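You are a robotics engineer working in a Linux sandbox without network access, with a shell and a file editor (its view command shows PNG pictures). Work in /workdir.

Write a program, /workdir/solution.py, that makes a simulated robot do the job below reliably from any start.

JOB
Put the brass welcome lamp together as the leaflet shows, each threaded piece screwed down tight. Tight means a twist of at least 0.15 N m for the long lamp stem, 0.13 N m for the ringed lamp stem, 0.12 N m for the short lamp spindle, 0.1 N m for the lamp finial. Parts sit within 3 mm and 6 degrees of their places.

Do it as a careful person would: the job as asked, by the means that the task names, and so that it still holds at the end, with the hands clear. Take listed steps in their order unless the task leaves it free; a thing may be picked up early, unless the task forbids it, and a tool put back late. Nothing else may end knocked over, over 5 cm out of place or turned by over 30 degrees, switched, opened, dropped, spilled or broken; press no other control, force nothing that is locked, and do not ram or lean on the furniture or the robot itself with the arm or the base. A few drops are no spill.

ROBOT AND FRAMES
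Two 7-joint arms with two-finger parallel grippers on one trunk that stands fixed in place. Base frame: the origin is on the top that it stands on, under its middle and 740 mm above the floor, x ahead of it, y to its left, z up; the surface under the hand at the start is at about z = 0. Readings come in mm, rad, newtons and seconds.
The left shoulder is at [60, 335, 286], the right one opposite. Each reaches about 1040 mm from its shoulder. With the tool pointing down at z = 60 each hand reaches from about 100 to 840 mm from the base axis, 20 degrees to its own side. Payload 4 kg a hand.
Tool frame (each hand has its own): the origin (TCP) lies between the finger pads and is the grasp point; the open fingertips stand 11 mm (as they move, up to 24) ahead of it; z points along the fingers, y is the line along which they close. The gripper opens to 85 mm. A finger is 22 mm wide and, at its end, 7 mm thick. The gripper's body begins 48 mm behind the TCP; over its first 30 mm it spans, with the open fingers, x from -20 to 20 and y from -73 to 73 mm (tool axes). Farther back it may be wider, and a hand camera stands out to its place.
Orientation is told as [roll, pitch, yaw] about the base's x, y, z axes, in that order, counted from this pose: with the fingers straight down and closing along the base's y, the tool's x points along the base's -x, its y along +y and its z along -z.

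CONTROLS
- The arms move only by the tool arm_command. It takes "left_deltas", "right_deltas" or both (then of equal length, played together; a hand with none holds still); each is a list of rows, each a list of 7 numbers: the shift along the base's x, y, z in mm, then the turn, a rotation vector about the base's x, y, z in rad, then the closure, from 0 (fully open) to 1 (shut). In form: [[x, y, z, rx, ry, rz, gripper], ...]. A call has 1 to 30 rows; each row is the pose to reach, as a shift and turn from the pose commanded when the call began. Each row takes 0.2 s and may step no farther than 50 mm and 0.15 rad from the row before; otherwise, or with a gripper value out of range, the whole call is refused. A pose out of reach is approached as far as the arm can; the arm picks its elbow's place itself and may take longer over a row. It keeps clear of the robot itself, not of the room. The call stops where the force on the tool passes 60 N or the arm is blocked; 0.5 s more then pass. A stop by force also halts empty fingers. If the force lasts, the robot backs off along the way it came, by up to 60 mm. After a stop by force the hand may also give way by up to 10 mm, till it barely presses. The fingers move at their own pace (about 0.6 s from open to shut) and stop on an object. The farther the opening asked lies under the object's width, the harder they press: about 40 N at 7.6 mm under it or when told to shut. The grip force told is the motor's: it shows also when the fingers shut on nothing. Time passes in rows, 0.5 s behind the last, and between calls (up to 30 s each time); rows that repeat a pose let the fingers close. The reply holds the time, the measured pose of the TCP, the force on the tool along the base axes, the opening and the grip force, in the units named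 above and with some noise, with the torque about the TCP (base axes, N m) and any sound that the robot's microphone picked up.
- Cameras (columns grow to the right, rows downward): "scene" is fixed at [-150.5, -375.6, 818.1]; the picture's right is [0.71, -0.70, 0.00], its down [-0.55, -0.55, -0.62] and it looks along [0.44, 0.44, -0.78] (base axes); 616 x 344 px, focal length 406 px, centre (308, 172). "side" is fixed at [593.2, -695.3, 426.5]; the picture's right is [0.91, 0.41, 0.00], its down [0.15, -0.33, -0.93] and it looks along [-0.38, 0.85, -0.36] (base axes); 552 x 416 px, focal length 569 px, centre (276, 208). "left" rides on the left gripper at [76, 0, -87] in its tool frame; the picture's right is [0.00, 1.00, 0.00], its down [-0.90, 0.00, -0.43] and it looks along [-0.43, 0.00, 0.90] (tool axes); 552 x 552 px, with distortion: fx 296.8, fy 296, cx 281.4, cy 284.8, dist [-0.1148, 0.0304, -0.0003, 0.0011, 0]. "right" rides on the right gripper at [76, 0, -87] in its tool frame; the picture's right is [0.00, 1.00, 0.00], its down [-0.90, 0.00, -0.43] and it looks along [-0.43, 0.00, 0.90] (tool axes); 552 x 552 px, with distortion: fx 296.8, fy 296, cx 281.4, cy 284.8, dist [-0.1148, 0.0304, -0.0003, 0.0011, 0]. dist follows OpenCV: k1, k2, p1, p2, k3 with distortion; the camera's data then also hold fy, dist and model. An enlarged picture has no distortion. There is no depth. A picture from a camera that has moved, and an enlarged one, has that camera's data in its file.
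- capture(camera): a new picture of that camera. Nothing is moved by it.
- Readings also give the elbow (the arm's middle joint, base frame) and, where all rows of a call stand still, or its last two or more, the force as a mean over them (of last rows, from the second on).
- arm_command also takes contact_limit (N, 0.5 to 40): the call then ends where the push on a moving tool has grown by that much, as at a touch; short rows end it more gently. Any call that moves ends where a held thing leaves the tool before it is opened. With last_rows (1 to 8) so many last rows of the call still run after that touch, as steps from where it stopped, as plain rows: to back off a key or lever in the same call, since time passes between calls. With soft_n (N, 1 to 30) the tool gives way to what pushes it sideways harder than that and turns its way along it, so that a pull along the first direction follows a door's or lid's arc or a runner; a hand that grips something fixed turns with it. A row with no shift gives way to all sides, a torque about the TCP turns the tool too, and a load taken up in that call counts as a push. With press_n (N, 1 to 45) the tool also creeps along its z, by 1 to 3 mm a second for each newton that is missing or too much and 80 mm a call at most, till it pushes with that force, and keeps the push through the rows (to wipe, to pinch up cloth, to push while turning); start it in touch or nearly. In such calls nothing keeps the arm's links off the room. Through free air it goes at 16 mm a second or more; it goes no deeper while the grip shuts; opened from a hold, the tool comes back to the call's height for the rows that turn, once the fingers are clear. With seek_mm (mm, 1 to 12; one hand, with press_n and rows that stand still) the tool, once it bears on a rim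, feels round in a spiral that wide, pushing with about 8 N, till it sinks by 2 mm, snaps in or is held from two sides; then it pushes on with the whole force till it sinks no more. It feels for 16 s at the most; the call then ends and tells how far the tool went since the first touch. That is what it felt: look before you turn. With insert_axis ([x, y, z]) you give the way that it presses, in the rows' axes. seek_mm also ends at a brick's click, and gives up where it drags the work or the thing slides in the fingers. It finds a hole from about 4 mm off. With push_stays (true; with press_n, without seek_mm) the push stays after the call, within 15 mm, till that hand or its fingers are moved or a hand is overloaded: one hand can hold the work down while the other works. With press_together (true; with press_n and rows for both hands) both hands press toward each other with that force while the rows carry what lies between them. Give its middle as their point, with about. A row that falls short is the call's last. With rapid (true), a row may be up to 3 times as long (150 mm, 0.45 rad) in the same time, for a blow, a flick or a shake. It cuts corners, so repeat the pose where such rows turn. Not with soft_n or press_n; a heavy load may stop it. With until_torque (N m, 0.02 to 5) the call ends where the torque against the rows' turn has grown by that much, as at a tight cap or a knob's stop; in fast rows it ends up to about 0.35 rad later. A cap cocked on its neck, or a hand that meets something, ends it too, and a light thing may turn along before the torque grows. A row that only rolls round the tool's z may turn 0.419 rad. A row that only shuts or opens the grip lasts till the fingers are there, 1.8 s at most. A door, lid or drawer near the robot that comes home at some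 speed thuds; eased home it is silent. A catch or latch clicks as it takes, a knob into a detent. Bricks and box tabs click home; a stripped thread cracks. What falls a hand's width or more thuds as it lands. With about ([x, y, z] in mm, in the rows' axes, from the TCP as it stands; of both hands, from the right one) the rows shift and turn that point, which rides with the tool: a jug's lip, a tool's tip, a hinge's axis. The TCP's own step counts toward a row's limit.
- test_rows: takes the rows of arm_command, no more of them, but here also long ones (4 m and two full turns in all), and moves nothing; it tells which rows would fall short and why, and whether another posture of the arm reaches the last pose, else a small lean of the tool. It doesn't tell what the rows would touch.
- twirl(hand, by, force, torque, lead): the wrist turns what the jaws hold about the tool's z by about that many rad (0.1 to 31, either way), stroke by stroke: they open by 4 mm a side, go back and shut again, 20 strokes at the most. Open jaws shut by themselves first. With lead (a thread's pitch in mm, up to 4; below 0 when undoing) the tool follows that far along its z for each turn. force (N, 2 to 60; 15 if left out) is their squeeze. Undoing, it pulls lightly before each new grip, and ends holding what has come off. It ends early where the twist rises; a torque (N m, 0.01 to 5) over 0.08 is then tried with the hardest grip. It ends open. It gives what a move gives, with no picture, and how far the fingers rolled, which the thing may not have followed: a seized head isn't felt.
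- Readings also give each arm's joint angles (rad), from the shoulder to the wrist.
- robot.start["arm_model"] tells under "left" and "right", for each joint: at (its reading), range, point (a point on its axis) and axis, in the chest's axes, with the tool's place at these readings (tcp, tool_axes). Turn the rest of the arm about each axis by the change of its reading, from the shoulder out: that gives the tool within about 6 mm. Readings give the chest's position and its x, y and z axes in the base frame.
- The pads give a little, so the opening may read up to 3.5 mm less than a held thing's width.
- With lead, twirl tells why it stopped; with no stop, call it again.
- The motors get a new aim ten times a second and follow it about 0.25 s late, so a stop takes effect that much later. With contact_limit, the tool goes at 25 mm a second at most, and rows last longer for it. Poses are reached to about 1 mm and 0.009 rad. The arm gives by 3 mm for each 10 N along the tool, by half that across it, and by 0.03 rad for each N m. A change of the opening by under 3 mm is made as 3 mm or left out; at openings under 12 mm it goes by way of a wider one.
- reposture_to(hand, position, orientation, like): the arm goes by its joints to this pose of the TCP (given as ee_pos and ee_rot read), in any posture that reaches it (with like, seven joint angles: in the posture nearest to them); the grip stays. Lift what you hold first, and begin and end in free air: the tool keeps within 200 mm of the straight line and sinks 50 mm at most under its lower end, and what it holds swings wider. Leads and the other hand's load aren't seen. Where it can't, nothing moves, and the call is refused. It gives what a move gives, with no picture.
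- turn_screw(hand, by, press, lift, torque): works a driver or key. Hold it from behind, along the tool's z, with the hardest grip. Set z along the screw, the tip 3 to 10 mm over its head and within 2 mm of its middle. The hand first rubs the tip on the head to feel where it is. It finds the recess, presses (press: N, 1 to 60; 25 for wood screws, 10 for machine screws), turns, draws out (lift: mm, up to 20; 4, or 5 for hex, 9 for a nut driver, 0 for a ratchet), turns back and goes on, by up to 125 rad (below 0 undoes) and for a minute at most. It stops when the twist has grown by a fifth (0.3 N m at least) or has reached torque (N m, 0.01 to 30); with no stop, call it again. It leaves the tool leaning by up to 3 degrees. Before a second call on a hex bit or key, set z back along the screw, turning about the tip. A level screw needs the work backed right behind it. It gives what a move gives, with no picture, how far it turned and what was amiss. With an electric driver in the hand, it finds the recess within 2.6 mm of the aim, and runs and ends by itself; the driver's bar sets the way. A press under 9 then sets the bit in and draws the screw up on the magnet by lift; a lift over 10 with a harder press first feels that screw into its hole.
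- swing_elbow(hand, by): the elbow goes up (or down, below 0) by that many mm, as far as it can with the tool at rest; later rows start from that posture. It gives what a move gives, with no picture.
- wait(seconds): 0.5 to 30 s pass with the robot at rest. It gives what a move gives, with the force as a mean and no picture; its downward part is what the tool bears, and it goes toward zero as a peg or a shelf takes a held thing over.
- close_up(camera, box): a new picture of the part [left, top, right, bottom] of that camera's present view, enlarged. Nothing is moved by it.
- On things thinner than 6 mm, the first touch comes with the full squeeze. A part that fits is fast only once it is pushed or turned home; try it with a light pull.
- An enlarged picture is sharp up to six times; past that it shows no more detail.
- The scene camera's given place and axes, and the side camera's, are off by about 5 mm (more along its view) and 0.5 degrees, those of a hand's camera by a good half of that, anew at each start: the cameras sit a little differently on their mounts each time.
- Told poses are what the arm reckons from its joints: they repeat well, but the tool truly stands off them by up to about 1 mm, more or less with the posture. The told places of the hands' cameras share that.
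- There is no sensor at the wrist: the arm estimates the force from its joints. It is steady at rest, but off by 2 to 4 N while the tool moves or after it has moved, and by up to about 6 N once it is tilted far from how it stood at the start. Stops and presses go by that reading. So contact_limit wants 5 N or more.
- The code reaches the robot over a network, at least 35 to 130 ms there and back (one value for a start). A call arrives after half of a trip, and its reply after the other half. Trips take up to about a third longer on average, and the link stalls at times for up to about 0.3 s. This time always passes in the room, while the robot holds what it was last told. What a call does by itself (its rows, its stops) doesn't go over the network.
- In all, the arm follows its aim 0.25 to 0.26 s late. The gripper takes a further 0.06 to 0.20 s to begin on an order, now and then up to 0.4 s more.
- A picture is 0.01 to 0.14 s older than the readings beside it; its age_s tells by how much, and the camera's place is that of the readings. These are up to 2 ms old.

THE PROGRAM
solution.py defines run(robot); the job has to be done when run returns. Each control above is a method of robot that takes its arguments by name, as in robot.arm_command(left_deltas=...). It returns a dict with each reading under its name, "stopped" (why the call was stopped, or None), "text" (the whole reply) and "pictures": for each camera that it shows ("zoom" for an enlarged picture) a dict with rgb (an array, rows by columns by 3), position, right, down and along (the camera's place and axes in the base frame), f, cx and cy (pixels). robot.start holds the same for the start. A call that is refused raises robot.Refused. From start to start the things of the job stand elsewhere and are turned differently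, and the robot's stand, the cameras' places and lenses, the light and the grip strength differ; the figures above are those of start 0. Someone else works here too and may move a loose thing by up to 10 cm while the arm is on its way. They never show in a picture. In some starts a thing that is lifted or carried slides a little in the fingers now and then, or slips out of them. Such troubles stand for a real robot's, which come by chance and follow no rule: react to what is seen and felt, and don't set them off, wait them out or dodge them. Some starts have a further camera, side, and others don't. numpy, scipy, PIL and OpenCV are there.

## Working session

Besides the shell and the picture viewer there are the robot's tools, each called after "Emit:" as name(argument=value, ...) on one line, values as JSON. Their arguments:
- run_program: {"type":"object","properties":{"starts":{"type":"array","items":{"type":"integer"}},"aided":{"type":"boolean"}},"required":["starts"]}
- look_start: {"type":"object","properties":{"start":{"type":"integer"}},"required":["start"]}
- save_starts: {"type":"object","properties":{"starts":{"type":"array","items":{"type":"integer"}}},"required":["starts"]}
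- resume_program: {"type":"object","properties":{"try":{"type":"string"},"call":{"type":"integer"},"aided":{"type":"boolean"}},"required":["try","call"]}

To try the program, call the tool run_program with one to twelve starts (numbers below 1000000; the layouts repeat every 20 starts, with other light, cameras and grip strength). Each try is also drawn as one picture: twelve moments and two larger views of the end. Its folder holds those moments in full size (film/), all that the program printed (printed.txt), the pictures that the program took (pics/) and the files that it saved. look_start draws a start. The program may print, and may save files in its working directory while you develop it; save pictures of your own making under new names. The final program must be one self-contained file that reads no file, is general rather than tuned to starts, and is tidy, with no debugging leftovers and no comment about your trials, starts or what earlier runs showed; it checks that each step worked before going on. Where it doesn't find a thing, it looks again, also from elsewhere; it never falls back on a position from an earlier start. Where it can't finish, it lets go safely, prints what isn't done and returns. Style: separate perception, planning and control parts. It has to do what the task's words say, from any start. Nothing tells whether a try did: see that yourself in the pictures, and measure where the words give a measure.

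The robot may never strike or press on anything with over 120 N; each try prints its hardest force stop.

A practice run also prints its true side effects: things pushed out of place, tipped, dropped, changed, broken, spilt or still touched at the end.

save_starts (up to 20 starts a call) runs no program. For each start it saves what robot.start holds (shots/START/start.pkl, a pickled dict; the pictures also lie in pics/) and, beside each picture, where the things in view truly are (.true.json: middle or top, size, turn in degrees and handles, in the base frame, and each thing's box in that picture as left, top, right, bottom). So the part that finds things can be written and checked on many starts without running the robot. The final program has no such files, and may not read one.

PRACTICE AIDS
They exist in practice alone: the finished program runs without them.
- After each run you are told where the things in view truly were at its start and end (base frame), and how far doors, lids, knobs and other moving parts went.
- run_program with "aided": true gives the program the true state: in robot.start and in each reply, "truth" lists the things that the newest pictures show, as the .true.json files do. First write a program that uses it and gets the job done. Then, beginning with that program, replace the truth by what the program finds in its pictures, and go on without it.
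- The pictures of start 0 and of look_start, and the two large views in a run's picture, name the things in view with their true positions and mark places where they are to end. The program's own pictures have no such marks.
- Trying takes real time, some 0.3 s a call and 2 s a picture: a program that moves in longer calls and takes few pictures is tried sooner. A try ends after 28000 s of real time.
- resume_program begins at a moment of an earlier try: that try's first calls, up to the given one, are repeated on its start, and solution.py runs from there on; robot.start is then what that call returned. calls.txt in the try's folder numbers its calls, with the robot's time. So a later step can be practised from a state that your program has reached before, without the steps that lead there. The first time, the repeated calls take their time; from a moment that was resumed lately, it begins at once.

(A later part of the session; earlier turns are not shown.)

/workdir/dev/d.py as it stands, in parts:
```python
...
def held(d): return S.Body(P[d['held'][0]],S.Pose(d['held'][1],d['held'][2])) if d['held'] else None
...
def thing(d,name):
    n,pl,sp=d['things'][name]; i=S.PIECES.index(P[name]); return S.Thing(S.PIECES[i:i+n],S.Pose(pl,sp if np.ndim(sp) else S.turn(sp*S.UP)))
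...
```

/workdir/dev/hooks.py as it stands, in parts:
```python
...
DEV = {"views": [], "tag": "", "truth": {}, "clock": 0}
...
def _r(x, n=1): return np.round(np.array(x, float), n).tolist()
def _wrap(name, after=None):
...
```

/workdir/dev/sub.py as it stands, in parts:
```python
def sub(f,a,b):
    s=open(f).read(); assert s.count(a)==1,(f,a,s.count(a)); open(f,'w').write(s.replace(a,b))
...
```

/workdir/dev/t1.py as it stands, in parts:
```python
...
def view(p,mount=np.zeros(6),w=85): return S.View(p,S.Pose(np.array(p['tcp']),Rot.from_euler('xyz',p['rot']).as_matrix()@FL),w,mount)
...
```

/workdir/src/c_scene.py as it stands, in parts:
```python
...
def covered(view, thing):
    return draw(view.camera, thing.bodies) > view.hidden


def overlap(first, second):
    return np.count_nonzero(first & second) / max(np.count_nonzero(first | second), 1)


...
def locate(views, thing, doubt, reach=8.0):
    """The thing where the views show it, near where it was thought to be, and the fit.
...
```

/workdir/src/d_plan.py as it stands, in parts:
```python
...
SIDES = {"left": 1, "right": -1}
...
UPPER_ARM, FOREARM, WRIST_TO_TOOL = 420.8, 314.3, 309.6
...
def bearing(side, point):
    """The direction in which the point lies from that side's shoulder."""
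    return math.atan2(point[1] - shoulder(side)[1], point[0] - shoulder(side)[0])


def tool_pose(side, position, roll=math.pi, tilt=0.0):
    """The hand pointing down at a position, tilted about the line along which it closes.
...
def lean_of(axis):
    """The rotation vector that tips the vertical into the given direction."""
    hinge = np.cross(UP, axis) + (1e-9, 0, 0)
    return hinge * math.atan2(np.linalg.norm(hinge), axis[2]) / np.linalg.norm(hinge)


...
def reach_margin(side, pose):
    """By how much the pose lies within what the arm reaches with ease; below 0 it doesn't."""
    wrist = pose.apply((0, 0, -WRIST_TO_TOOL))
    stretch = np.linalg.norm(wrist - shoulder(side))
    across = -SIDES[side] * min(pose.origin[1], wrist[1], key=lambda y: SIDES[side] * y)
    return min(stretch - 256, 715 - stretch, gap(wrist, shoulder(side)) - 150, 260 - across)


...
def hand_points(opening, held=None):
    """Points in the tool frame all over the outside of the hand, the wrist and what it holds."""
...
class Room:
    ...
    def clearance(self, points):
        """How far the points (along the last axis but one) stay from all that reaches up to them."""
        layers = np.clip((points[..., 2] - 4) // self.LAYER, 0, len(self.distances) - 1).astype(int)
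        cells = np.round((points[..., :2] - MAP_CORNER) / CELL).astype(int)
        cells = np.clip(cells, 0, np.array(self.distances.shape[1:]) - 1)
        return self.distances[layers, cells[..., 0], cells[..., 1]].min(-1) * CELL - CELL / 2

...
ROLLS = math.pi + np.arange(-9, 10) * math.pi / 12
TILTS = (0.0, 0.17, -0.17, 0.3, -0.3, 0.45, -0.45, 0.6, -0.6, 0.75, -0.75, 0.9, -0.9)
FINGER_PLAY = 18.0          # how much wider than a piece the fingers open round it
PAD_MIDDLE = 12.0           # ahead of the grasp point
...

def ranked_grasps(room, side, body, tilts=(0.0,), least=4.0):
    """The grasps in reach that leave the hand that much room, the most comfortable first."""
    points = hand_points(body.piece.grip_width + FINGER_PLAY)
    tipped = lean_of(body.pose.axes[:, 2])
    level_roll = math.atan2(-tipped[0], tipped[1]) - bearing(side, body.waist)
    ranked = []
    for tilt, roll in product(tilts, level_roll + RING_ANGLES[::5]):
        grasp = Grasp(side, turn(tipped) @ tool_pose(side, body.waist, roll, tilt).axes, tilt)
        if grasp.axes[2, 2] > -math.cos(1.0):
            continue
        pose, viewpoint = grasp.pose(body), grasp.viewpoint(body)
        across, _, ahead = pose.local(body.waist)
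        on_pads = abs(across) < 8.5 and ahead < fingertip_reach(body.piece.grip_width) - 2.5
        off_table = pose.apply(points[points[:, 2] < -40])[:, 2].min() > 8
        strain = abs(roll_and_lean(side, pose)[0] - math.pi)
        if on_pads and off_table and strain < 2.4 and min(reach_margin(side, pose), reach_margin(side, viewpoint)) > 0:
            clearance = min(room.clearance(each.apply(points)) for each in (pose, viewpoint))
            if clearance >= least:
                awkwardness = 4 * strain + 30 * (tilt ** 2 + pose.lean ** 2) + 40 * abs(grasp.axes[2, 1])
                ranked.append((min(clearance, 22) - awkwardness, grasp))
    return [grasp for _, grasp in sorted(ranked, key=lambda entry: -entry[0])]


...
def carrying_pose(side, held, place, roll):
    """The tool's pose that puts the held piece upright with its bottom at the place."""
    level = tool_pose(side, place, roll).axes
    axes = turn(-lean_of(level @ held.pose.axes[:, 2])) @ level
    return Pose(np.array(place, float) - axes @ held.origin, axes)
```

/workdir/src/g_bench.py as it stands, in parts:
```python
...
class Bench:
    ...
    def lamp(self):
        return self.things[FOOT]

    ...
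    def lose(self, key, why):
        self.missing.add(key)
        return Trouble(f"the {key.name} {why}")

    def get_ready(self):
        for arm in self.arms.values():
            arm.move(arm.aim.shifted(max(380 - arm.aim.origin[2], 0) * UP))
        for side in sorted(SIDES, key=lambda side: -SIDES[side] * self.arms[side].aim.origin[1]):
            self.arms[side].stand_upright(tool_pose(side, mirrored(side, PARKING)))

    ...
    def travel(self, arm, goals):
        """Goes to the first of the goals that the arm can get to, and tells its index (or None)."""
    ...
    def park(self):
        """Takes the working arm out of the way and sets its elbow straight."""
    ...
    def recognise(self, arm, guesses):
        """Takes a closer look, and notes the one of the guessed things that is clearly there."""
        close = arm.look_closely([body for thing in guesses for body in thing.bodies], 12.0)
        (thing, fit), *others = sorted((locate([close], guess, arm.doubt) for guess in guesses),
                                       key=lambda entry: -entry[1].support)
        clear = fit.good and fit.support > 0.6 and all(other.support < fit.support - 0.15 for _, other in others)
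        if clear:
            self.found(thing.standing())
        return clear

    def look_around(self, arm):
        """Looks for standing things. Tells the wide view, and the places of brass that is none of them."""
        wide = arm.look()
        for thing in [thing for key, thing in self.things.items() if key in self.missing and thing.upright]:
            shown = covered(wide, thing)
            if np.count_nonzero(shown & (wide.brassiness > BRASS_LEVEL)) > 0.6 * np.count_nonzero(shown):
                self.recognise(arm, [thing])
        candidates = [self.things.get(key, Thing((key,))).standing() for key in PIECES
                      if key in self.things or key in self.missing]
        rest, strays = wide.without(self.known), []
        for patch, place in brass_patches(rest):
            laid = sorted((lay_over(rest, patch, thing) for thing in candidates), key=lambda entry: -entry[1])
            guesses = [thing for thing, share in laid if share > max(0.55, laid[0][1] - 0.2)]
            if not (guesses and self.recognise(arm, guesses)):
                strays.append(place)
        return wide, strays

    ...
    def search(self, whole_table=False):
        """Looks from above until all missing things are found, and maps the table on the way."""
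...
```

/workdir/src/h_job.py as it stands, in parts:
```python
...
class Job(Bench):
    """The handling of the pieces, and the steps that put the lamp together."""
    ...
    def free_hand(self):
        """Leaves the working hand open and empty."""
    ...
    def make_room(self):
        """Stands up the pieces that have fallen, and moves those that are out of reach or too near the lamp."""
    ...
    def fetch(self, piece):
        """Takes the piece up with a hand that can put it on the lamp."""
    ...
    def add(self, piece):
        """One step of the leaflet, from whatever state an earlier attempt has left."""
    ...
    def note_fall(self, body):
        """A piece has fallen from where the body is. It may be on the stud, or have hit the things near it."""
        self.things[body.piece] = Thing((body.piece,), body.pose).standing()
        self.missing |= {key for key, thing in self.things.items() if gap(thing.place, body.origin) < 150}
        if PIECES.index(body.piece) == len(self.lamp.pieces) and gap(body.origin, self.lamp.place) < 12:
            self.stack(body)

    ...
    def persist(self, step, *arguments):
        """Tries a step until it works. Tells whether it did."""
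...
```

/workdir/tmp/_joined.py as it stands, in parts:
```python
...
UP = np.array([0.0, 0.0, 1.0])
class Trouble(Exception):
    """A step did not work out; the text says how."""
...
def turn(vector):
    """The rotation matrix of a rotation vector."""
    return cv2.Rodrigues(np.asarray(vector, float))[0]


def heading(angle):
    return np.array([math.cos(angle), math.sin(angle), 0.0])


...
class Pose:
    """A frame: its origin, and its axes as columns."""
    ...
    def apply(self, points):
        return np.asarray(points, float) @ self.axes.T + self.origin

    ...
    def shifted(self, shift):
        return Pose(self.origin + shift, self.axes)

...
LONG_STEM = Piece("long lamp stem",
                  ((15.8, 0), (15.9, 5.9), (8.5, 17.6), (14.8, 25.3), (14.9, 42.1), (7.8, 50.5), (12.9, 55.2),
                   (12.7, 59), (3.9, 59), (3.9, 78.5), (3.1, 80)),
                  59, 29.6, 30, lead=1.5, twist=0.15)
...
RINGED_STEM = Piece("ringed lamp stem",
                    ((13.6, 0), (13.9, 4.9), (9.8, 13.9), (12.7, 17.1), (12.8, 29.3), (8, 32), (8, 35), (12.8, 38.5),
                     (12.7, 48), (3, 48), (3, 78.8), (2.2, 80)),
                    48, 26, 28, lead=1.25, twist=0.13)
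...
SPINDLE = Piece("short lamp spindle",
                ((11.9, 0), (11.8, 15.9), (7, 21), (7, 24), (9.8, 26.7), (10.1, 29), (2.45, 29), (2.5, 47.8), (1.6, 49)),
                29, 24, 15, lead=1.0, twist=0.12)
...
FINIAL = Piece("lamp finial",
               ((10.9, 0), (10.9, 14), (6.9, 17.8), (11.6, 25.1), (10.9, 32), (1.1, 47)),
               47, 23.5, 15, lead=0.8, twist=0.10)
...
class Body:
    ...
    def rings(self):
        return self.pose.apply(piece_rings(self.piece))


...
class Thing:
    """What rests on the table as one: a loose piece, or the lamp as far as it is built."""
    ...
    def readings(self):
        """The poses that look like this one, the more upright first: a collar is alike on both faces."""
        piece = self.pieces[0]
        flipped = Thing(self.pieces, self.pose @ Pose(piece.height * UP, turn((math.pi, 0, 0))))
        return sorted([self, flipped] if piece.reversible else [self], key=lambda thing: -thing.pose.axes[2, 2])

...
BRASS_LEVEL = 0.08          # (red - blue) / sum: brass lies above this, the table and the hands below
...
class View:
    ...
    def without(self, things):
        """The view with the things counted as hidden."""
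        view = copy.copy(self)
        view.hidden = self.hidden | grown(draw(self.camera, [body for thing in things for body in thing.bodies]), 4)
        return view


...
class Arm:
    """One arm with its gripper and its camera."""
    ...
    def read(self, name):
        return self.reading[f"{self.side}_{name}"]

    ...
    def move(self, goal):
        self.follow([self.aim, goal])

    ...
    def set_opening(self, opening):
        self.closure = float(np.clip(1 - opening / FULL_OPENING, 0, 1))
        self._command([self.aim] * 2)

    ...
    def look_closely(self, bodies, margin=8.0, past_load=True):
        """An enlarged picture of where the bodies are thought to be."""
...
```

```bash
cd /workdir && cat src/h_job.py; cat dev/hooks.py dev/drops.py dev/d.py dev/build.py dev/stats.py dev/sub.py
```

```text
# --------------------------------------------------------------------------------------------------
# Control: the job
# --------------------------------------------------------------------------------------------------

ATTEMPTS = 10               # for each step
SEAT_SLACK = (2.0, 0.07)    # how far a piece may stand above its seat, and lean
TWIST_MARGINS = (0.15,) * 9 + (0.12, 0.1, 0.08, 0.06, 0.06, 0.06)      # N m; less once the fingers keep slipping


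class Job(Bench):
    """The handling of the pieces, and the steps that put the lamp together."""

    def __init__(self, robot):
        super().__init__(robot)
        self.refusal = robot.Refused
        self.finished = [FOOT]

    # ---- loose pieces

    def check_hold(self, arm):
        """Measures anew how the piece sits in the hand. Tells whether it is seen there."""
        held, fit = find_hold(arm.look_closely([arm.load], 10.0, past_load=False), arm.held)
        if fit.good:
            arm.held = held
        return fit.good

    def pick_up(self, piece, grasps):
        """Takes a piece with the first of the grasps that the arm can get to. Tells whether there is one."""
        if not grasps:
            return False
        arm = self.ready_arm(grasps[0].side)
        arm.set_opening(FULL_OPENING)
        room, body = self.room(), self.things[piece].top
        grasp = next((grasp for grasp in grasps[:12]
                      if arm.can_follow(*self.route(arm, grasp.viewpoint(body), room),
                                        [grasp.viewpoint(body), grasp.pose(body)])), None)
        if grasp is None or self.travel(arm, [grasp.viewpoint(body)]) is None:
            return False
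        self.spot(arm, piece)
        body = self.things[piece].top
        arm.set_opening(piece.grip_width + FINGER_PLAY)
        arm.move(grasp.viewpoint(body))
        try:
            if arm.feel_to(grasp.pose(body), 8.0):
                raise self.lose(piece, "or something near it is in the fingers' way")
            self.spot(arm, piece, 3.0)
            arm.settle(grasp.pose(self.things[piece].top), 0.45)
            if not arm.grip(self.things[piece].top):
                raise self.lose(piece, "was not gripped")
        except Trouble:
            arm.set_opening(piece.grip_width + FINGER_PLAY)
            arm.move(grasp.viewpoint(body))
            raise
        del self.things[piece]
        arm.move(arm.aim.shifted(25 * UP))
        return True

    def free_places(self, side, piece, tilt, near, suits):
        """Some places near a point, each with a roll, where a hand so tilted can stand the piece."""
        room = self.room(piece)
        bodies = (Body(piece, Pose(place)) for place in places_near(near)
                  if room.clearance(place[None]) > piece.radius + 25 and suits(place))
        return list(islice(((body.origin, roll_and_lean(side, grasp.pose(body))[0]) for body in bodies
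                            for grasp in ranked_grasps(room, side, body, [tilt], 12.0)[:1]), 0, 60, 3))

    def put_down(self, arm, places):
        """Stands the held piece on the table, at the first of the places that the arm can get to."""
        piece = arm.held.piece
        index = self.travel(arm, (carrying_pose(arm.side, arm.held, place + 50 * UP, roll) for place, roll in places))
        if index is None:
            raise Trouble(f"there is nowhere to put the {piece.name}")
        place, roll = places[index]
        if self.check_hold(arm):
            arm.move(carrying_pose(arm.side, arm.held, place + 15 * UP, roll))
        arm.lower_load(-4.0, 2.0, 8.0)
        self.found(Thing((piece,), arm.load.pose).standing(arm.load.origin))
        arm.let_go()

    def free_hand(self):
        """Leaves the working hand open and empty."""
        arm = self.active
        if arm and arm.held:
            self.search()
            piece, tilt = arm.held.piece, math.asin(arm.held.pose.axes[0, 2])
            self.put_down(arm, [place for suits in (self.handy_places(piece, 15.0), lambda _: True)
                                for place in self.free_places(arm.side, piece, tilt, arm.load.origin, suits)])
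        elif arm and arm.closure:
            arm.set_opening(arm.opening + FINGER_PLAY)

    # ---- bringing the pieces within reach

    def builders(self):
        """The sides whose hands can put the lamp together where it stands, the handier one first."""
        bare = Room(self.heights, [])
        ease = {side: building_room(bare, side, self.lamp.place) for side in SIDES}
        return sorted((side for side in SIDES if ease[side] >= 0), reverse=True,
                      key=lambda side: (self.arms[side].calibrated, self.arms[side] is self.active, ease[side]))

    def handy_places(self, piece, least):
        """A test of whether a hand has that much room for the piece at a place, when its turn has come."""
        if piece is FOOT:
            bare = Room(self.heights, [])
            return lambda place: max(building_room(bare, side, place) for side in SIDES) >= least
        turn_of = PIECES.index(piece)
        later = [thing for thing in self.known if PIECES.index(thing.pieces[0]) > turn_of]
        room, sides = Room(self.heights, later + [Thing(PIECES[:turn_of], self.lamp.pose)]), self.builders()
        return lambda place: (gap(place, self.lamp.place) > DISH.radius + piece.radius + least and any(
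            ranked_grasps(room, side, Body(piece, Pose(place)), least=least) for side in sides))

    def relocate(self, piece, suits):
        """Stands a piece at the nearest free place that suits. Tells whether a hand could."""
        room, thing = self.room(piece), self.things[piece]
        sides = sorted(SIDES, key=lambda side: not self.arms[side].calibrated)
        for least, tilt, side, lying in product((8.0, 0.0), TILTS, sides, thing.readings()):
            grasps = ranked_grasps(room, side, lying.top, [tilt], least)
            places = grasps and self.free_places(side, piece, tilt, thing.place, suits)
            if places:
                self.things[piece] = lying
                if self.pick_up(piece, grasps):
                    self.put_down(self.active, places)
                    return True
        return False

    def make_room(self):
        """Stands up the pieces that have fallen, and moves those that are out of reach or too near the lamp."""
        if not self.builders() and len(self.lamp.pieces) == 1:
            self.relocate(FOOT, self.handy_places(FOOT, 15.0))
        if not self.builders():
            raise Trouble("neither hand can work where the lamp stands")
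        for piece in PIECES[len(self.lamp.pieces):]:
            thing = self.things.get(piece)
            if piece not in self.missing and not (thing.upright and self.handy_places(piece, 6.0)(thing.place)):
                self.relocate(piece, self.handy_places(piece, 15.0))

    def fetch(self, piece):
        """Takes the piece up with a hand that can put it on the lamp."""
        thing = self.things[piece]
        if not thing.upright:
            raise self.lose(piece, "cannot be stood up")
        for side in self.builders():
            if self.pick_up(piece, ranked_grasps(self.room(piece), side, thing.top)):
                return self.active
        handy = self.handy_places(piece, 15.0)
        self.relocate(piece, lambda place: gap(place, thing.place) > 60 and handy(place))
        raise Trouble(f"the {piece.name} was out of reach")

    # ---- work on the lamp

    def stack(self, body):
        """Notes that the piece is on the lamp. Only the bowl's spouts tell a turn about its axis."""
        axes = body.pose.axes if body.piece is BOWL else self.lamp.pose.axes
        self.things[FOOT] = Thing(self.lamp.pieces + (body.piece,), Pose(self.lamp.place, axes)).standing(self.lamp.place)
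        self.things.pop(body.piece, None)
        self.missing.discard(body.piece)

    def unstack(self):
        self.things[FOOT] = Thing(self.lamp.pieces[:-1], self.lamp.pose)

    def take_aim(self, arm, attempt):
        """Stops beside the lamp's stud to measure where it stands and how the piece sits in the hand."""
        height = self.lamp.height + 30 + arm.held.origin[2]
        rolls = sorted(ROLLS, key=lambda roll: abs(roll - math.pi - 0.8 * attempt * (-1) ** attempt))
        near = math.copysign(1, tool_pose(arm.side, self.lamp.place, rolls[0]).axes[:, 1] @ (self.lamp.place - arm.aim.origin))
        offsets = [(45, 95 * near, height), (45, -95 * near, height), (76, 0, height), (35, 0, height)]
        room, points = self.room(), hand_points(arm.opening, arm.held)
        stations = (pose for some in (rolls[:5], rolls[5:]) for pose in viewpoints(room, arm.side, self.lamp.place, offsets, some, points))
        if self.travel(arm, stations) is None:
            raise Trouble("the lamp is out of reach")
        self.spot(arm, FOOT)
        if not self.check_hold(arm) or arm.held.pose.lean > 0.04 or arm.held.waist[2] > PAD_MIDDLE + 9:
            raise Trouble(f"the {arm.held.piece.name} has shifted in the hand")

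    def put_on(self, arm):
        """Lowers the held piece onto the lamp's stud, as far as it goes without turning."""
        piece, tip = arm.held.piece, self.lamp.height
        seat = seat_height(piece)
        highest = tip - 1.5 if piece.lead else seat + 1.5
        for attempt in range(3):
            self.take_aim(arm, attempt)
            roll = roll_and_lean(arm.side, Pose(self.lamp.place, arm.aim.axes))[0]
            above, near, close = (carrying_pose(arm.side, arm.held, at_height(self.lamp.place, z), roll)
                                  for z in (arm.load.origin[2], tip + 10, tip + 2.5))
            arm.follow([arm.aim, above], [above, near])
            arm.settle(close)
            borne = arm.lower_load(seat - 6, highest, 10.0)
            print("DEV depth", piece.name, np.round(arm.load.origin - at_height(self.lamp.place, seat), 2), arm.read("contact_force"), borne)
            if borne and seat - 2 < arm.load.origin[2] < highest:
                return self.stack(arm.load)
            arm.move(arm.aim.shifted((tip + 30 - arm.load.origin[2]) * UP))
        raise Trouble(f"the {piece.name} does not go onto the stud")

    def twirl_top(self, arm, angle, margin):
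        """Turns the lamp's top piece and centres the open hand on it again. Tells what twirl does."""
        piece = self.lamp.pieces[-1]
        rolled, stopped = arm.twirl(angle, piece.lead, piece.twist + margin)
        print("DEV twirl", rolled, stopped or None, np.round(arm.pose.origin - self.lamp.top.origin, 1), np.round(roll_and_lean(arm.side, arm.pose)[1], 3), round(arm.roll, 2), arm.read("joint angles")[2], arm.opening)
        if arm.opening > piece.grip_width + 2:
            centred = tool_pose(arm.side, at_height(self.lamp.place, arm.aim.origin[2]))
            arm.follow(sweep(arm.side, arm.aim, centred, arm.roll))
        return rolled, stopped

    def tighten(self, arm):
        """Screws the top piece down. Tells whether it then bears the torque anew without turning on."""
        stopped = ""
        for margin in TWIST_MARGINS:
            rolled, stopped = self.twirl_top(arm, 2.0 if stopped else 7.0, margin)
            if "torque" in stopped and rolled < 0.1:
                return True
            if stopped and "twist" not in stopped:
                break
        return False

    def inspect(self, arm):
        """Looks at the lamp from the side. Tells how far its top piece stands above its seat, and leans."""
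        piece, height = self.lamp.pieces[-1], max(self.lamp.height + 42, 105)
        arm.move(arm.aim.shifted(max(height - arm.aim.origin[2], 0) * UP))
        arm.set_opening(FULL_OPENING)
        stations = list(viewpoints(self.room(), arm.side, self.lamp.place, [(-95, 0, height), (-60, 0, height)],
                                   sorted(ROLLS, key=lambda roll: abs(roll - arm.roll)), hand_points(FULL_OPENING)))
        views = []
        while len(views) < 3 and self.travel(arm, stations) is not None:
            views.append(arm.look_closely(self.lamp.bodies))
            lamp, rise, lean, fit = find_seating(views[-1], self.lamp)
            print("DEV seat", np.round([*(lamp.place - self.lamp.place)[:2], rise, lean], 3), round(fit.support, 2), round(fit.agreement, 2), fit.points)
            if fit.good:
                self.found(lamp)
                return rise, lean
            stations = [pose for pose in stations if np.linalg.norm(turn_between(pose, arm.aim)) > 0.9]
        if not (views and locate(views, Thing(self.lamp.pieces[:-1], self.lamp.pose), arm.doubt)[1].good):
            raise self.lose(FOOT, "is not where it was")
        self.unstack()
        self.things[piece] = Thing((piece,), self.lamp.pose)
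        raise self.lose(piece, "is not on the lamp")

    def reach_for_top(self):
        """Brings an open hand round the lamp's top piece. Tells the arm and the piece's body."""
        if not self.builders():
            raise Trouble("neither hand can work where the lamp stands")
        arm = self.ready_arm(self.builders()[0])
        rise, _ = self.inspect(arm)
        top = Body(self.lamp.top.piece, self.lamp.top.pose.shifted(rise * UP))
        grasp = Grasp(arm.side, tool_pose(arm.side, top.origin).axes, 0.0)
        arm.set_opening(top.piece.grip_width + FINGER_PLAY)
        if self.travel(arm, [grasp.viewpoint(top)]) is None or arm.feel_to(grasp.pose(top), 8.0):
            raise Trouble(f"the {top.piece.name} cannot be reached on the lamp")
        return arm, top

    def take_off(self):
        """Takes the top piece off the lamp again."""
        arm, top = self.reach_for_top()
        in_hand = arm.pose.inverse() @ top.pose
        for _ in range(10 if top.piece.lead else 0):
            if self.twirl_top(arm, -7.0, 0.4)[1]:
                break
        if not arm.grip(Body(top.piece, arm.pose @ in_hand)):
            raise Trouble(f"the {top.piece.name} was not gripped")
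        self.unstack()
        if arm.feel_to(arm.aim.shifted(45 * UP), 8.0):
            self.stack(arm.load)
            arm.let_go()
            raise Trouble(f"the {top.piece.name} does not come off the lamp")

    # ---- the course of the job

    def add(self, piece):
        """One step of the leaflet, from whatever state an earlier attempt has left."""
        self.free_hand()
        if self.active and self.active.elbow_astray:
            self.park()
        self.search()
        for key in self.missing & {FOOT, piece}:
            raise Trouble(f"the {key.name} is not found")
        if piece in self.lamp.pieces:
            arm, _ = self.reach_for_top()
        else:
            self.make_room()
            arm = self.fetch(piece)
            self.put_on(arm)
        tight = not piece.lead or self.tighten(arm)
        arm.release(piece)
        rise, lean = self.inspect(arm)
        if not tight or rise > SEAT_SLACK[0] or lean > SEAT_SLACK[1]:
            self.take_off()
            raise Trouble(f"the {piece.name} did not come to sit fast")
        self.finished.append(piece)

    def note_fall(self, body):
        """A piece has fallen from where the body is. It may be on the stud, or have hit the things near it."""
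        self.things[body.piece] = Thing((body.piece,), body.pose).standing()
        self.missing |= {key for key, thing in self.things.items() if gap(thing.place, body.origin) < 150}
        if PIECES.index(body.piece) == len(self.lamp.pieces) and gap(body.origin, self.lamp.place) < 12:
            self.stack(body)

    def withdraw(self):
        self.free_hand()
        self.park()

    def persist(self, step, *arguments):
        """Tries a step until it works. Tells whether it did."""
        for _ in range(ATTEMPTS):
            try:
                step(*arguments)
                return True
            except (Trouble, self.refusal) as trouble:
                print(f"Setback: {trouble}")
                if isinstance(trouble, Drop):
                    self.note_fall(trouble.load)
        return False

    def build(self):
        """Does as much of the job as it can, and tells the pieces that are not done."""
        if self.persist(self.get_ready) and self.persist(self.search, True):
            for piece in PIECES[1:]:
                if not self.persist(self.add, piece):
                    break
        self.persist(self.withdraw)
        return [piece for piece in PIECES if piece not in self.finished]


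def run(robot):
    undone = Job(robot).build()
    print("Not done: " + ", ".join(piece.name for piece in undone) if undone else "The lamp is put together.")
# ---- development hooks (not part of the final program)
import pickle, traceback
np.set_printoptions(suppress=True, linewidth=250)
DEV = {"views": [], "tag": "", "truth": {}, "clock": 0}
_vinit = View.__init__
def _vkeep(self, picture, tool, opening, mount, held=None):
    _vinit(self, picture, tool, opening, mount, held)
    p = {k: v for k, v in picture.items() if k != "rgb"}
    p["png"] = cv2.imencode(".png", picture["rgb"][:, :, ::-1])[1].tobytes()
    job = DEV.get("job")
    DEV["views"].append(dict(picture=p, tool=(tool.origin, tool.axes), opening=opening, mount=(mount.origin, mount.axes), tag=DEV["tag"],
        side=job.active.side if job and job.active else None,
        held=(job.active.held.piece.name, job.active.held.origin, job.active.held.pose.axes) if job and job.active and job.active.held else None,
        things={k.name: (len(t.pieces), t.place, t.pose.axes) for k, t in job.things.items()} if job else None,
        missing=[k.name for k in job.missing] if job else None))
View.__init__ = _vkeep
class _Robot:
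    def __init__(s, r): s.r = r; s.start = r.start; s.Refused = r.Refused
    def __getattr__(s, n):
        def call(**kw):
            if "before" in DEV: kw = DEV["before"](s.r, n, kw) or kw
            rep = getattr(s.r, n)(**kw)
            DEV["clock"] = rep.get("clock", DEV["clock"])
            for t in rep.get("truth") or []: DEV["truth"][t["name"]] = t
            ex = [l for l in rep["text"].split("\n") if any(w in l for w in ("heard", "leant", "out of reach", "fall short", "left the", "slid")) or (l.startswith("stopped") and "twist" not in l and "contact_limit" not in kw)]
            if ex: print(f"   [{DEV['clock']:.0f}] {n}: {' | '.join(ex)[:200]}")
            return rep
        return call
def _r(x, n=1): return np.round(np.array(x, float), n).tolist()
def _wrap(name, after=None):
    f = getattr(Job, name)
    def g(self, *a, **k):
        old = DEV["tag"]; DEV["tag"] = old + "/" + name
        try: out = f(self, *a, **k)
        finally: DEV["tag"] = old
        text = after(self, out, *a, **k) if after else ""
        if text and not (name == "spot" and "calibrate" in old): print(f"[{DEV['clock']:.0f} v{len(DEV['views'])}] {name} {text}")
        return out
    setattr(Job, name, g)
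def _err(key, thing):
    t = DEV["truth"].get(key.name)
    return _r(thing.place[:2] - t["centre"][:2]) if t else ""
_wrap("look_around", lambda s, o, arm: f"strays {[_r(p[:2], 0) for p in o[1]]}" if o[1] and len(s.missing) < 3 else "")
_wrap("calibrate", lambda s, o, side: f"{side} {_r(s.arms[side].mount.origin - (76, 0, -87), 2)}")
_wrap("spot", lambda s, o, arm, key, *a: f"{key.name} {_r(s.things[key].place[:2], 2)} {_err(key, s.things[key])} {DEV['fit']}")
_wrap("pick_up", lambda s, o, piece, g: o and f"{s.active.side} {piece.name} roll {s.active.roll:.2f} tilt {g[0].tilt} held {_r(s.active.held.origin, 2)} w {s.active.opening} F {s.active.read('grasp_force')}")
_wrap("put_down", lambda s, o, *a: "done")
_wrap("study", lambda s, o, place: f"{_r(place, 0)} -> missing {[k.name for k in s.missing]}")
for _n in ("put_on", "take_aim", "tighten", "inspect", "check_hold", "search", "reach_for_top"): _wrap(_n)
_wrap("take_off", lambda s, o: "done")
_wrap("add", lambda s, o, piece: f"{piece.name} DONE")
_loc = locate
def locate(*a, **k):
    t, f = _loc(*a, **k); DEV["fit"] = f"z {f.values[2]:.2f} sup {f.support:.2f}/{f.agreement:.2f}"; return t, f
_jinit = Job.__init__
def _jkeep(self, robot): _jinit(self, robot); DEV["job"] = self
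Job.__init__ = _jkeep
_run = run
def run(robot):
    try: _run(_Robot(robot))
    except Exception: traceback.print_exc(file=__import__("sys").stdout)
    finally:
        job = DEV.get("job")
        pickle.dump(dict(views=DEV["views"], heights=job.heights), open("dev.pkl", "wb"))
        print("-" * 2600 + "\nEND", DEV["clock"], [p.name for p in job.finished][-1])
# ---- development: opens the fingers at a random moment of each piece's first carry
import random
_cmd, _grip = Arm._command, Arm.grip
DEV["dropped"] = set()
def _fgrip(self, body):
    ok = _grip(self, body)
    DEV["fuse"] = None
    if ok and "fetch" in DEV["tag"] and "relocate" not in DEV["tag"] and body.piece not in DEV["dropped"]:
        DEV["dropped"].add(body.piece)
        DEV["fuse"] = random.Random(int(body.origin[0] * 1000)).randint(6, 38)
    return ok
def _fcommand(self, poses, **options):
    if self.held and self.closure == 1 and DEV.get("fuse") is not None and not options:
        n = DEV["fuse"]
        if n < len(poses):
            DEV["fuse"] = None
            rows = self._rows((poses + [poses[-1]] * 3)[:min(n + 3, 30)])
            for r in rows[n:]: r[6] = 1 - (self.held.piece.grip_width + 8) / 85
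            key = f"{self.side}_deltas"
            self._note(self.robot.arm_command(**{key: rows}))
            self._note(self.robot.arm_command(**{key: [[0, 0, 0, 0, 0, 0, 1]] * 3}))
            load, self.held = self.load, None
            print("FORCED DROP", load.piece.name, _r(load.origin, 0), "lamp gap", round(gap(load.origin, DEV["job"].lamp.place)))
            DEV["fell"] = load.piece
            raise Drop(load)
        DEV["fuse"] -= len(poses)
    return _cmd(self, poses, **options)
Arm._command, Arm.grip = _fcommand, _fgrip
def _told(s, o, *a):
    piece = DEV.pop("fell", None)
    if piece:
        t = DEV["truth"].get(piece.name, {})
        mine = s.things.get(piece)
        return f"FELL {piece.name} truth {t.get('centre')} {t.get('size')} mine " + ("MISSING" if piece in s.missing else "ON LAMP" if mine is None else f"{_r(mine.top.pose.apply(piece.height / 2 * UP))} axis {_r(mine.pose.axes[:, 2], 2)}")
_wrap("search", _told)
for _n in ("fetch", "relocate"): _wrap(_n)
import sys; sys.path.insert(0,'dev')
from load import load; S=load()
import pickle,numpy as np,cv2,time
np.set_printoptions(suppress=True,linewidth=200)
P={p.name:p for p in S.PIECES}
def dl(run): return pickle.load(open(f'runs/{run}/dev.pkl','rb'))
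def held(d): return S.Body(P[d['held'][0]],S.Pose(d['held'][1],d['held'][2])) if d['held'] else None
a_=np.arcsin(.4298); RIG=S.Pose(np.array([76,0,-87.]),np.array([[0,1,0],[-np.cos(a_),0,-np.sin(a_)],[-np.sin(a_),0,np.cos(a_)]]).T)
def mnt(m): return S.Pose(*m) if isinstance(m,tuple) else m if isinstance(m,S.Pose) else RIG@S.nudge(m)
def vec(m):
    p=RIG.inverse()@mnt(m); return np.array([*p.origin,*cv2.Rodrigues(p.axes)[0].ravel()])
def mk(d,mount=None,hide=False):
    p=dict(d['picture']); p['rgb']=cv2.imdecode(np.frombuffer(p['png'],np.uint8),1)[:,:,::-1]
    tool=S.Pose(*d['tool']); h=held(d) if hide else None
    v=S.View(p,tool,d['opening'],mnt(d['mount'] if mount is None else mount),S.Body(h.piece,tool@h.pose) if h else None); v.raw=p['rgb']; return v
def thing(d,name):
    n,pl,sp=d['things'][name]; i=S.PIECES.index(P[name]); return S.Thing(S.PIECES[i:i+n],S.Pose(pl,sp if np.ndim(sp) else S.turn(sp*S.UP)))
def overlay(v,cam,bodies,gain=1.4,dots=True):
    im=np.clip(v.raw[:,:,::-1]*gain,0,255).astype(np.uint8); im[v.hidden>0]//=2
    if not dots: return im
    o=S.Outline(v,cam,bodies,0.8); px=np.vstack([cam.project(b.pose.apply(q)) for b,q in zip(bodies,o.points)]); m=o.misses(cam,bodies)
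    for q,f,e in zip(px,o.found,m): cv2.circle(im,tuple(np.round(q*16).astype(int)),24,(0,255,0) if f and abs(e)<.3 else (0,255,255) if f else (0,0,255),-1,cv2.LINE_AA,4)
    return im
def sheet(ims,cols,size=400,out='tmp/m1.png'):
    ims=[cv2.resize(i,(size,size),interpolation=cv2.INTER_AREA) for i in ims]
    while len(ims)%cols: ims.append(ims[0]*0)
    cv2.imwrite(out,np.vstack([np.hstack(ims[i:i+cols]) for i in range(0,len(ims),cols)]))
import types
def offjob(run,i=-1):
    D=dl(run); d=D['views'][i]; j=S.Job.__new__(S.Job)
    j.arms={s:types.SimpleNamespace(calibrated=True,held=None,side=s) for s in S.SIDES}; j.active=None; j.heights=D['heights']
    j.things={P[n]:thing(d,n) for n in d['things']}; j.missing={P[n] for n in d['missing']}
    return j,D
def mapim(j,size=3):
    h=np.clip(j.heights/280*255,0,255).astype(np.uint8); im=cv2.cvtColor(cv2.resize(h,None,fx=size,fy=size,interpolation=0),cv2.COLOR_GRAY2BGR)
    for t in j.things.values():
        for b in t.bodies:
            for r in b.rings(): cv2.polylines(im,[np.round(((r[:,:2]-S.MAP_CORNER)/S.CELL*size)[:,::-1]).astype(np.int32)],True,(0,200,255),1)
    return im[::-1,::-1]
import glob,sys
src=''.join(open(f).read() for f in sorted(glob.glob('/workdir/src/[a-y]_*.py')))
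for f in sys.argv[1:]: src+='\n\n'+open(f).read()
open('/workdir/solution.py','w').write(src); compile(src,'solution.py','exec'); print(src.count('\n'),'lines')
import sys,glob,re,numpy as np,collections
np.set_printoptions(suppress=True,linewidth=200,precision=2)
N=lambda s:[float(x) for x in re.findall(r'-?\d+\.?\d*(?:e-?\d+)?',s)]
st=collections.defaultdict(lambda:collections.defaultdict(list))
for f in sorted(glob.glob(f'runs/{sys.argv[1]}_*/printed.txt')):
    piece=None; tw=0; ev=[]
    for l in open(f):
        m=re.search(r'pick_up (\w+) (.*) roll (\S+) tilt (\S+) .* w (\S+) F (\S+)',l)
        if m:
            piece=m[2]; tw=0; st[piece]['w'].append(float(m[5]))
            if float(m[4]): ev.append(f'tilt {piece} {m[4]}')
        elif l.startswith('DEV hold'):
            v=N(l); st[piece]['hold'].append(v[:3]+[v[6]])
            if abs(v[2])>1.5 or v[6]<v[13]-.08: ev.append(f'slide {piece} {v[:7]} {v[7:]}' if v[6]<v[13]-.08 else f'slide {piece} {v[2]:.1f}')
        elif l.startswith('DEV depth'): st[piece]['depth'].append(N(l)[:3])
        elif l.startswith('DEV twirl'): tw+=N(l)[0]
        elif l.startswith('DEV seat'):
            v=N(l); st[piece]['seat'].append([v[2],v[3]*100,v[5]])
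            if tw: st[piece]['tw'].append(tw)
        elif 'put_down' in l: ev.append(f'moved {piece}')
        elif not re.match(r'\[\d+ v|DEV|---|END|\s+\[\d+\] test_rows',l) : ev.append(l.strip()[:150])
    print(f.split('/')[1],'|'.join(ev)[:int(sys.argv[2]) if len(sys.argv)>2 else 700])
for p,d in st.items():
    print(p)
    for k,v in d.items(): v=np.array(v); print('   ',k,len(v),'min',v.min(0).round(2),'med',np.median(v,0).round(2),'max',v.max(0).round(2))
def sub(f,a,b):
    s=open(f).read(); assert s.count(a)==1,(f,a,s.count(a)); open(f,'w').write(s.replace(a,b))
def between(f,a,b,new):
    s=open(f).read(); i=s.index(a); j=s.index(b,i+1) if b else len(s); open(f,'w').write(s[:i]+new+s[j:])
```

```bash
cd /workdir && cp -r src src_bak_0615 && cat > tmp/e1.py <<'EOF'
import sys; sys.path.insert(0,'dev')
from sub import sub, between
# --- perception
sub('src/c_scene.py','''def overlap(first, second):''','''def brass_share(view, thing):
    """How much of what the thing should cover in the view is brass."""
    shown = covered(view, thing)
    return np.count_nonzero(shown & (view.brassiness > BRASS_LEVEL)) / max(np.count_nonzero(shown), 1)


def overlap(first, second):''')
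sub('src/g_bench.py','''        close = arm.look_closely([body for thing in guesses for body in thing.bodies], 12.0)
''','''        keys = [thing.pieces[0] for thing in guesses]
        close = arm.look_closely([body for thing in guesses for body in thing.bodies], 12.0)
        close = close.without([thing for thing in self.known if thing.pieces[0] not in keys])
''')
sub('src/g_bench.py','''            shown = covered(wide, thing)
            if np.count_nonzero(shown & (wide.brassiness > BRASS_LEVEL)) > 0.6 * np.count_nonzero(shown):
''','''            if brass_share(wide, thing) > 0.6:
''')
sub('src/h_job.py','''        if not (views and locate(views, Thing(self.lamp.pieces[:-1], self.lamp.pose), arm.doubt)[1].good):
''','''        if not views or min(brass_share(view, Thing(self.lamp.pieces[:-1], self.lamp.pose)) for view in views) < 0.85:
''')
# --- planning
sub('src/d_plan.py','''0.75, -0.75, 0.9, -0.9)
''','''0.75, -0.75, 0.9, 1.05, 1.2, 1.4, 1.57)
MOST_LEAN = 1.2             # of the hand near the table
''')
sub('src/d_plan.py','''def ranked_grasps(''','''def leans_well(side, pose):
    """Whether the hand leans in a way that keeps the arm off the table and its elbow in."""
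    sideways = pose.axes[:, 2] @ heading(bearing(side, pose.origin) + math.pi / 2)
    hand, wrist = SIDES[side] * pose.apply([(0, 0, 0), (0, 0, -WRIST_TO_TOOL)])[:, 1]
    return pose.axes[2, 2] < -math.cos(MOST_LEAN + 0.01) and abs(sideways) < 0.5 and wrist < max(hand, 300) + 40


def ranked_grasps(''')
sub('src/d_plan.py','''        if grasp.axes[2, 2] > -math.cos(1.0):
''','''        if not leans_well(side, Pose(body.waist, grasp.axes)):
''')
sub('src/d_plan.py','strain < 2.4 and','strain < 2.7 and')
sub('src/d_plan.py','''    """The tool's pose that puts the held piece upright with its bottom at the place."""
    level = tool_pose(side, place, roll).axes
    axes = turn(-lean_of(level @ held.pose.axes[:, 2])) @ level
''','''    """The tool's pose with the held piece's bottom at the place, as upright as the hand can hold it."""
    level = tool_pose(side, place, roll).axes
    lean = lean_of(level @ held.pose.axes[:, 2])
    axes = turn(-lean * MOST_LEAN / max(np.linalg.norm(lean), MOST_LEAN)) @ level
''')
sub('src/h_job.py','ranked_grasps(room, side, body, [tilt], 12.0)[:1]','ranked_grasps(room, side, body, [min(tilt, MOST_LEAN)], 12.0)[:1]')
sub('src/h_job.py','''        for least, tilt, side, lying in product((8.0, 0.0), TILTS, sides, thing.readings()):
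''','''        tilts = sorted(TILTS, key=lambda tilt: abs(tilt - 0.7 * thing.pose.lean))
        for least, tilt, side, lying in product((8.0, 0.0), tilts, sides, thing.readings()):
''')
EOF
python3 tmp/e1.py && cat > dev/lying.py <<'EOF'
# ---- development: tips pieces over at random places and has the program stand them up again
import random
def _joints(job): 
    a = job.active
    return f"q {_r(a.read('joint angles'), 2)} elbow {_r(a.read('elbow'), 0)}"
_wrap("relocate", lambda s, o, *a: f"{o} " + (_joints(s) if s.active else ""))
_g0 = Arm.grip
def _g1(self, body):
    ok = _g0(self, body)
    if "relocate" in DEV["tag"]: print("   GRIP lean", round(self.pose.lean, 2), "tilt", round(math.asin(np.clip(self.held.pose.axes[0, 2], -1, 1)), 2) if ok else None, _r(self.pose.origin, 0), _joints(DEV["job"]))
    return ok
Arm.grip = _g1
_l0 = Arm.let_go
def _l1(self):
    if self.held: print("   PUT lean", round(self.pose.lean, 2), "piece", round(self.load.pose.lean, 2), _r(self.load.origin), _joints(DEV["job"]))
    _l0(self)
Arm.let_go = _l1
def _run(robot):
    job = Job(robot)
    job.get_ready(); job.search(True)
    rng = random.Random(int(robot.start["left_ee_pos"][0] * 10) + SEED)
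    for piece in (LONG_STEM, FINIAL, RINGED_STEM, SPINDLE):
        def tip():
            job.free_hand(); job.search(); job.make_room()
            arm = job.fetch(piece)
            room = job.room()
            for _ in range(200):
                place = np.array([rng.uniform(200, 520), rng.uniform(-330, 330), 0])
                if room.clearance(place[None]) < 50: continue
                roll = math.pi + rng.uniform(-2.3, 2.3)
                pose = tool_pose(arm.side, place + 70 * UP, roll, 0.7)
                if reach_margin(arm.side, pose) > 0 and leans_well(arm.side, pose) and room.clearance(pose.apply(hand_points(60, arm.held))) > 10 and job.travel(arm, [pose]) is not None: break
            arm.move(arm.aim.shifted((2 - arm.load.rings()[..., 2].min()) * UP))
            load = arm.load
            arm.held = None; arm.set_opening(70); arm.move(arm.aim.shifted(-60 * arm.aim.axes[:, 2]))
            job.note_fall(load); job.park()
        def mend():
            job.free_hand(); job.search()
            if piece in job.missing: raise Trouble("not found")
            t = job.things[piece]; print("LIES", piece.name, _r(t.place, 0), _r(t.pose.axes[:, 2], 2))
            job.make_room()
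            if not job.things[piece].upright: raise job.lose(piece, "cannot be stood up")
            job.missing.add(piece); job.search()
            if piece in job.missing or not job.things[piece].upright: raise Trouble("not standing after all")
        global ATTEMPTS
        ATTEMPTS = 3
        print("RESULT", piece.name, job.persist(tip) and job.persist(mend))
    job.persist(job.withdraw)
SEED = 0
EOF
python3 dev/build.py dev/hooks.py dev/lying.py
```

```text
1749 lines
```

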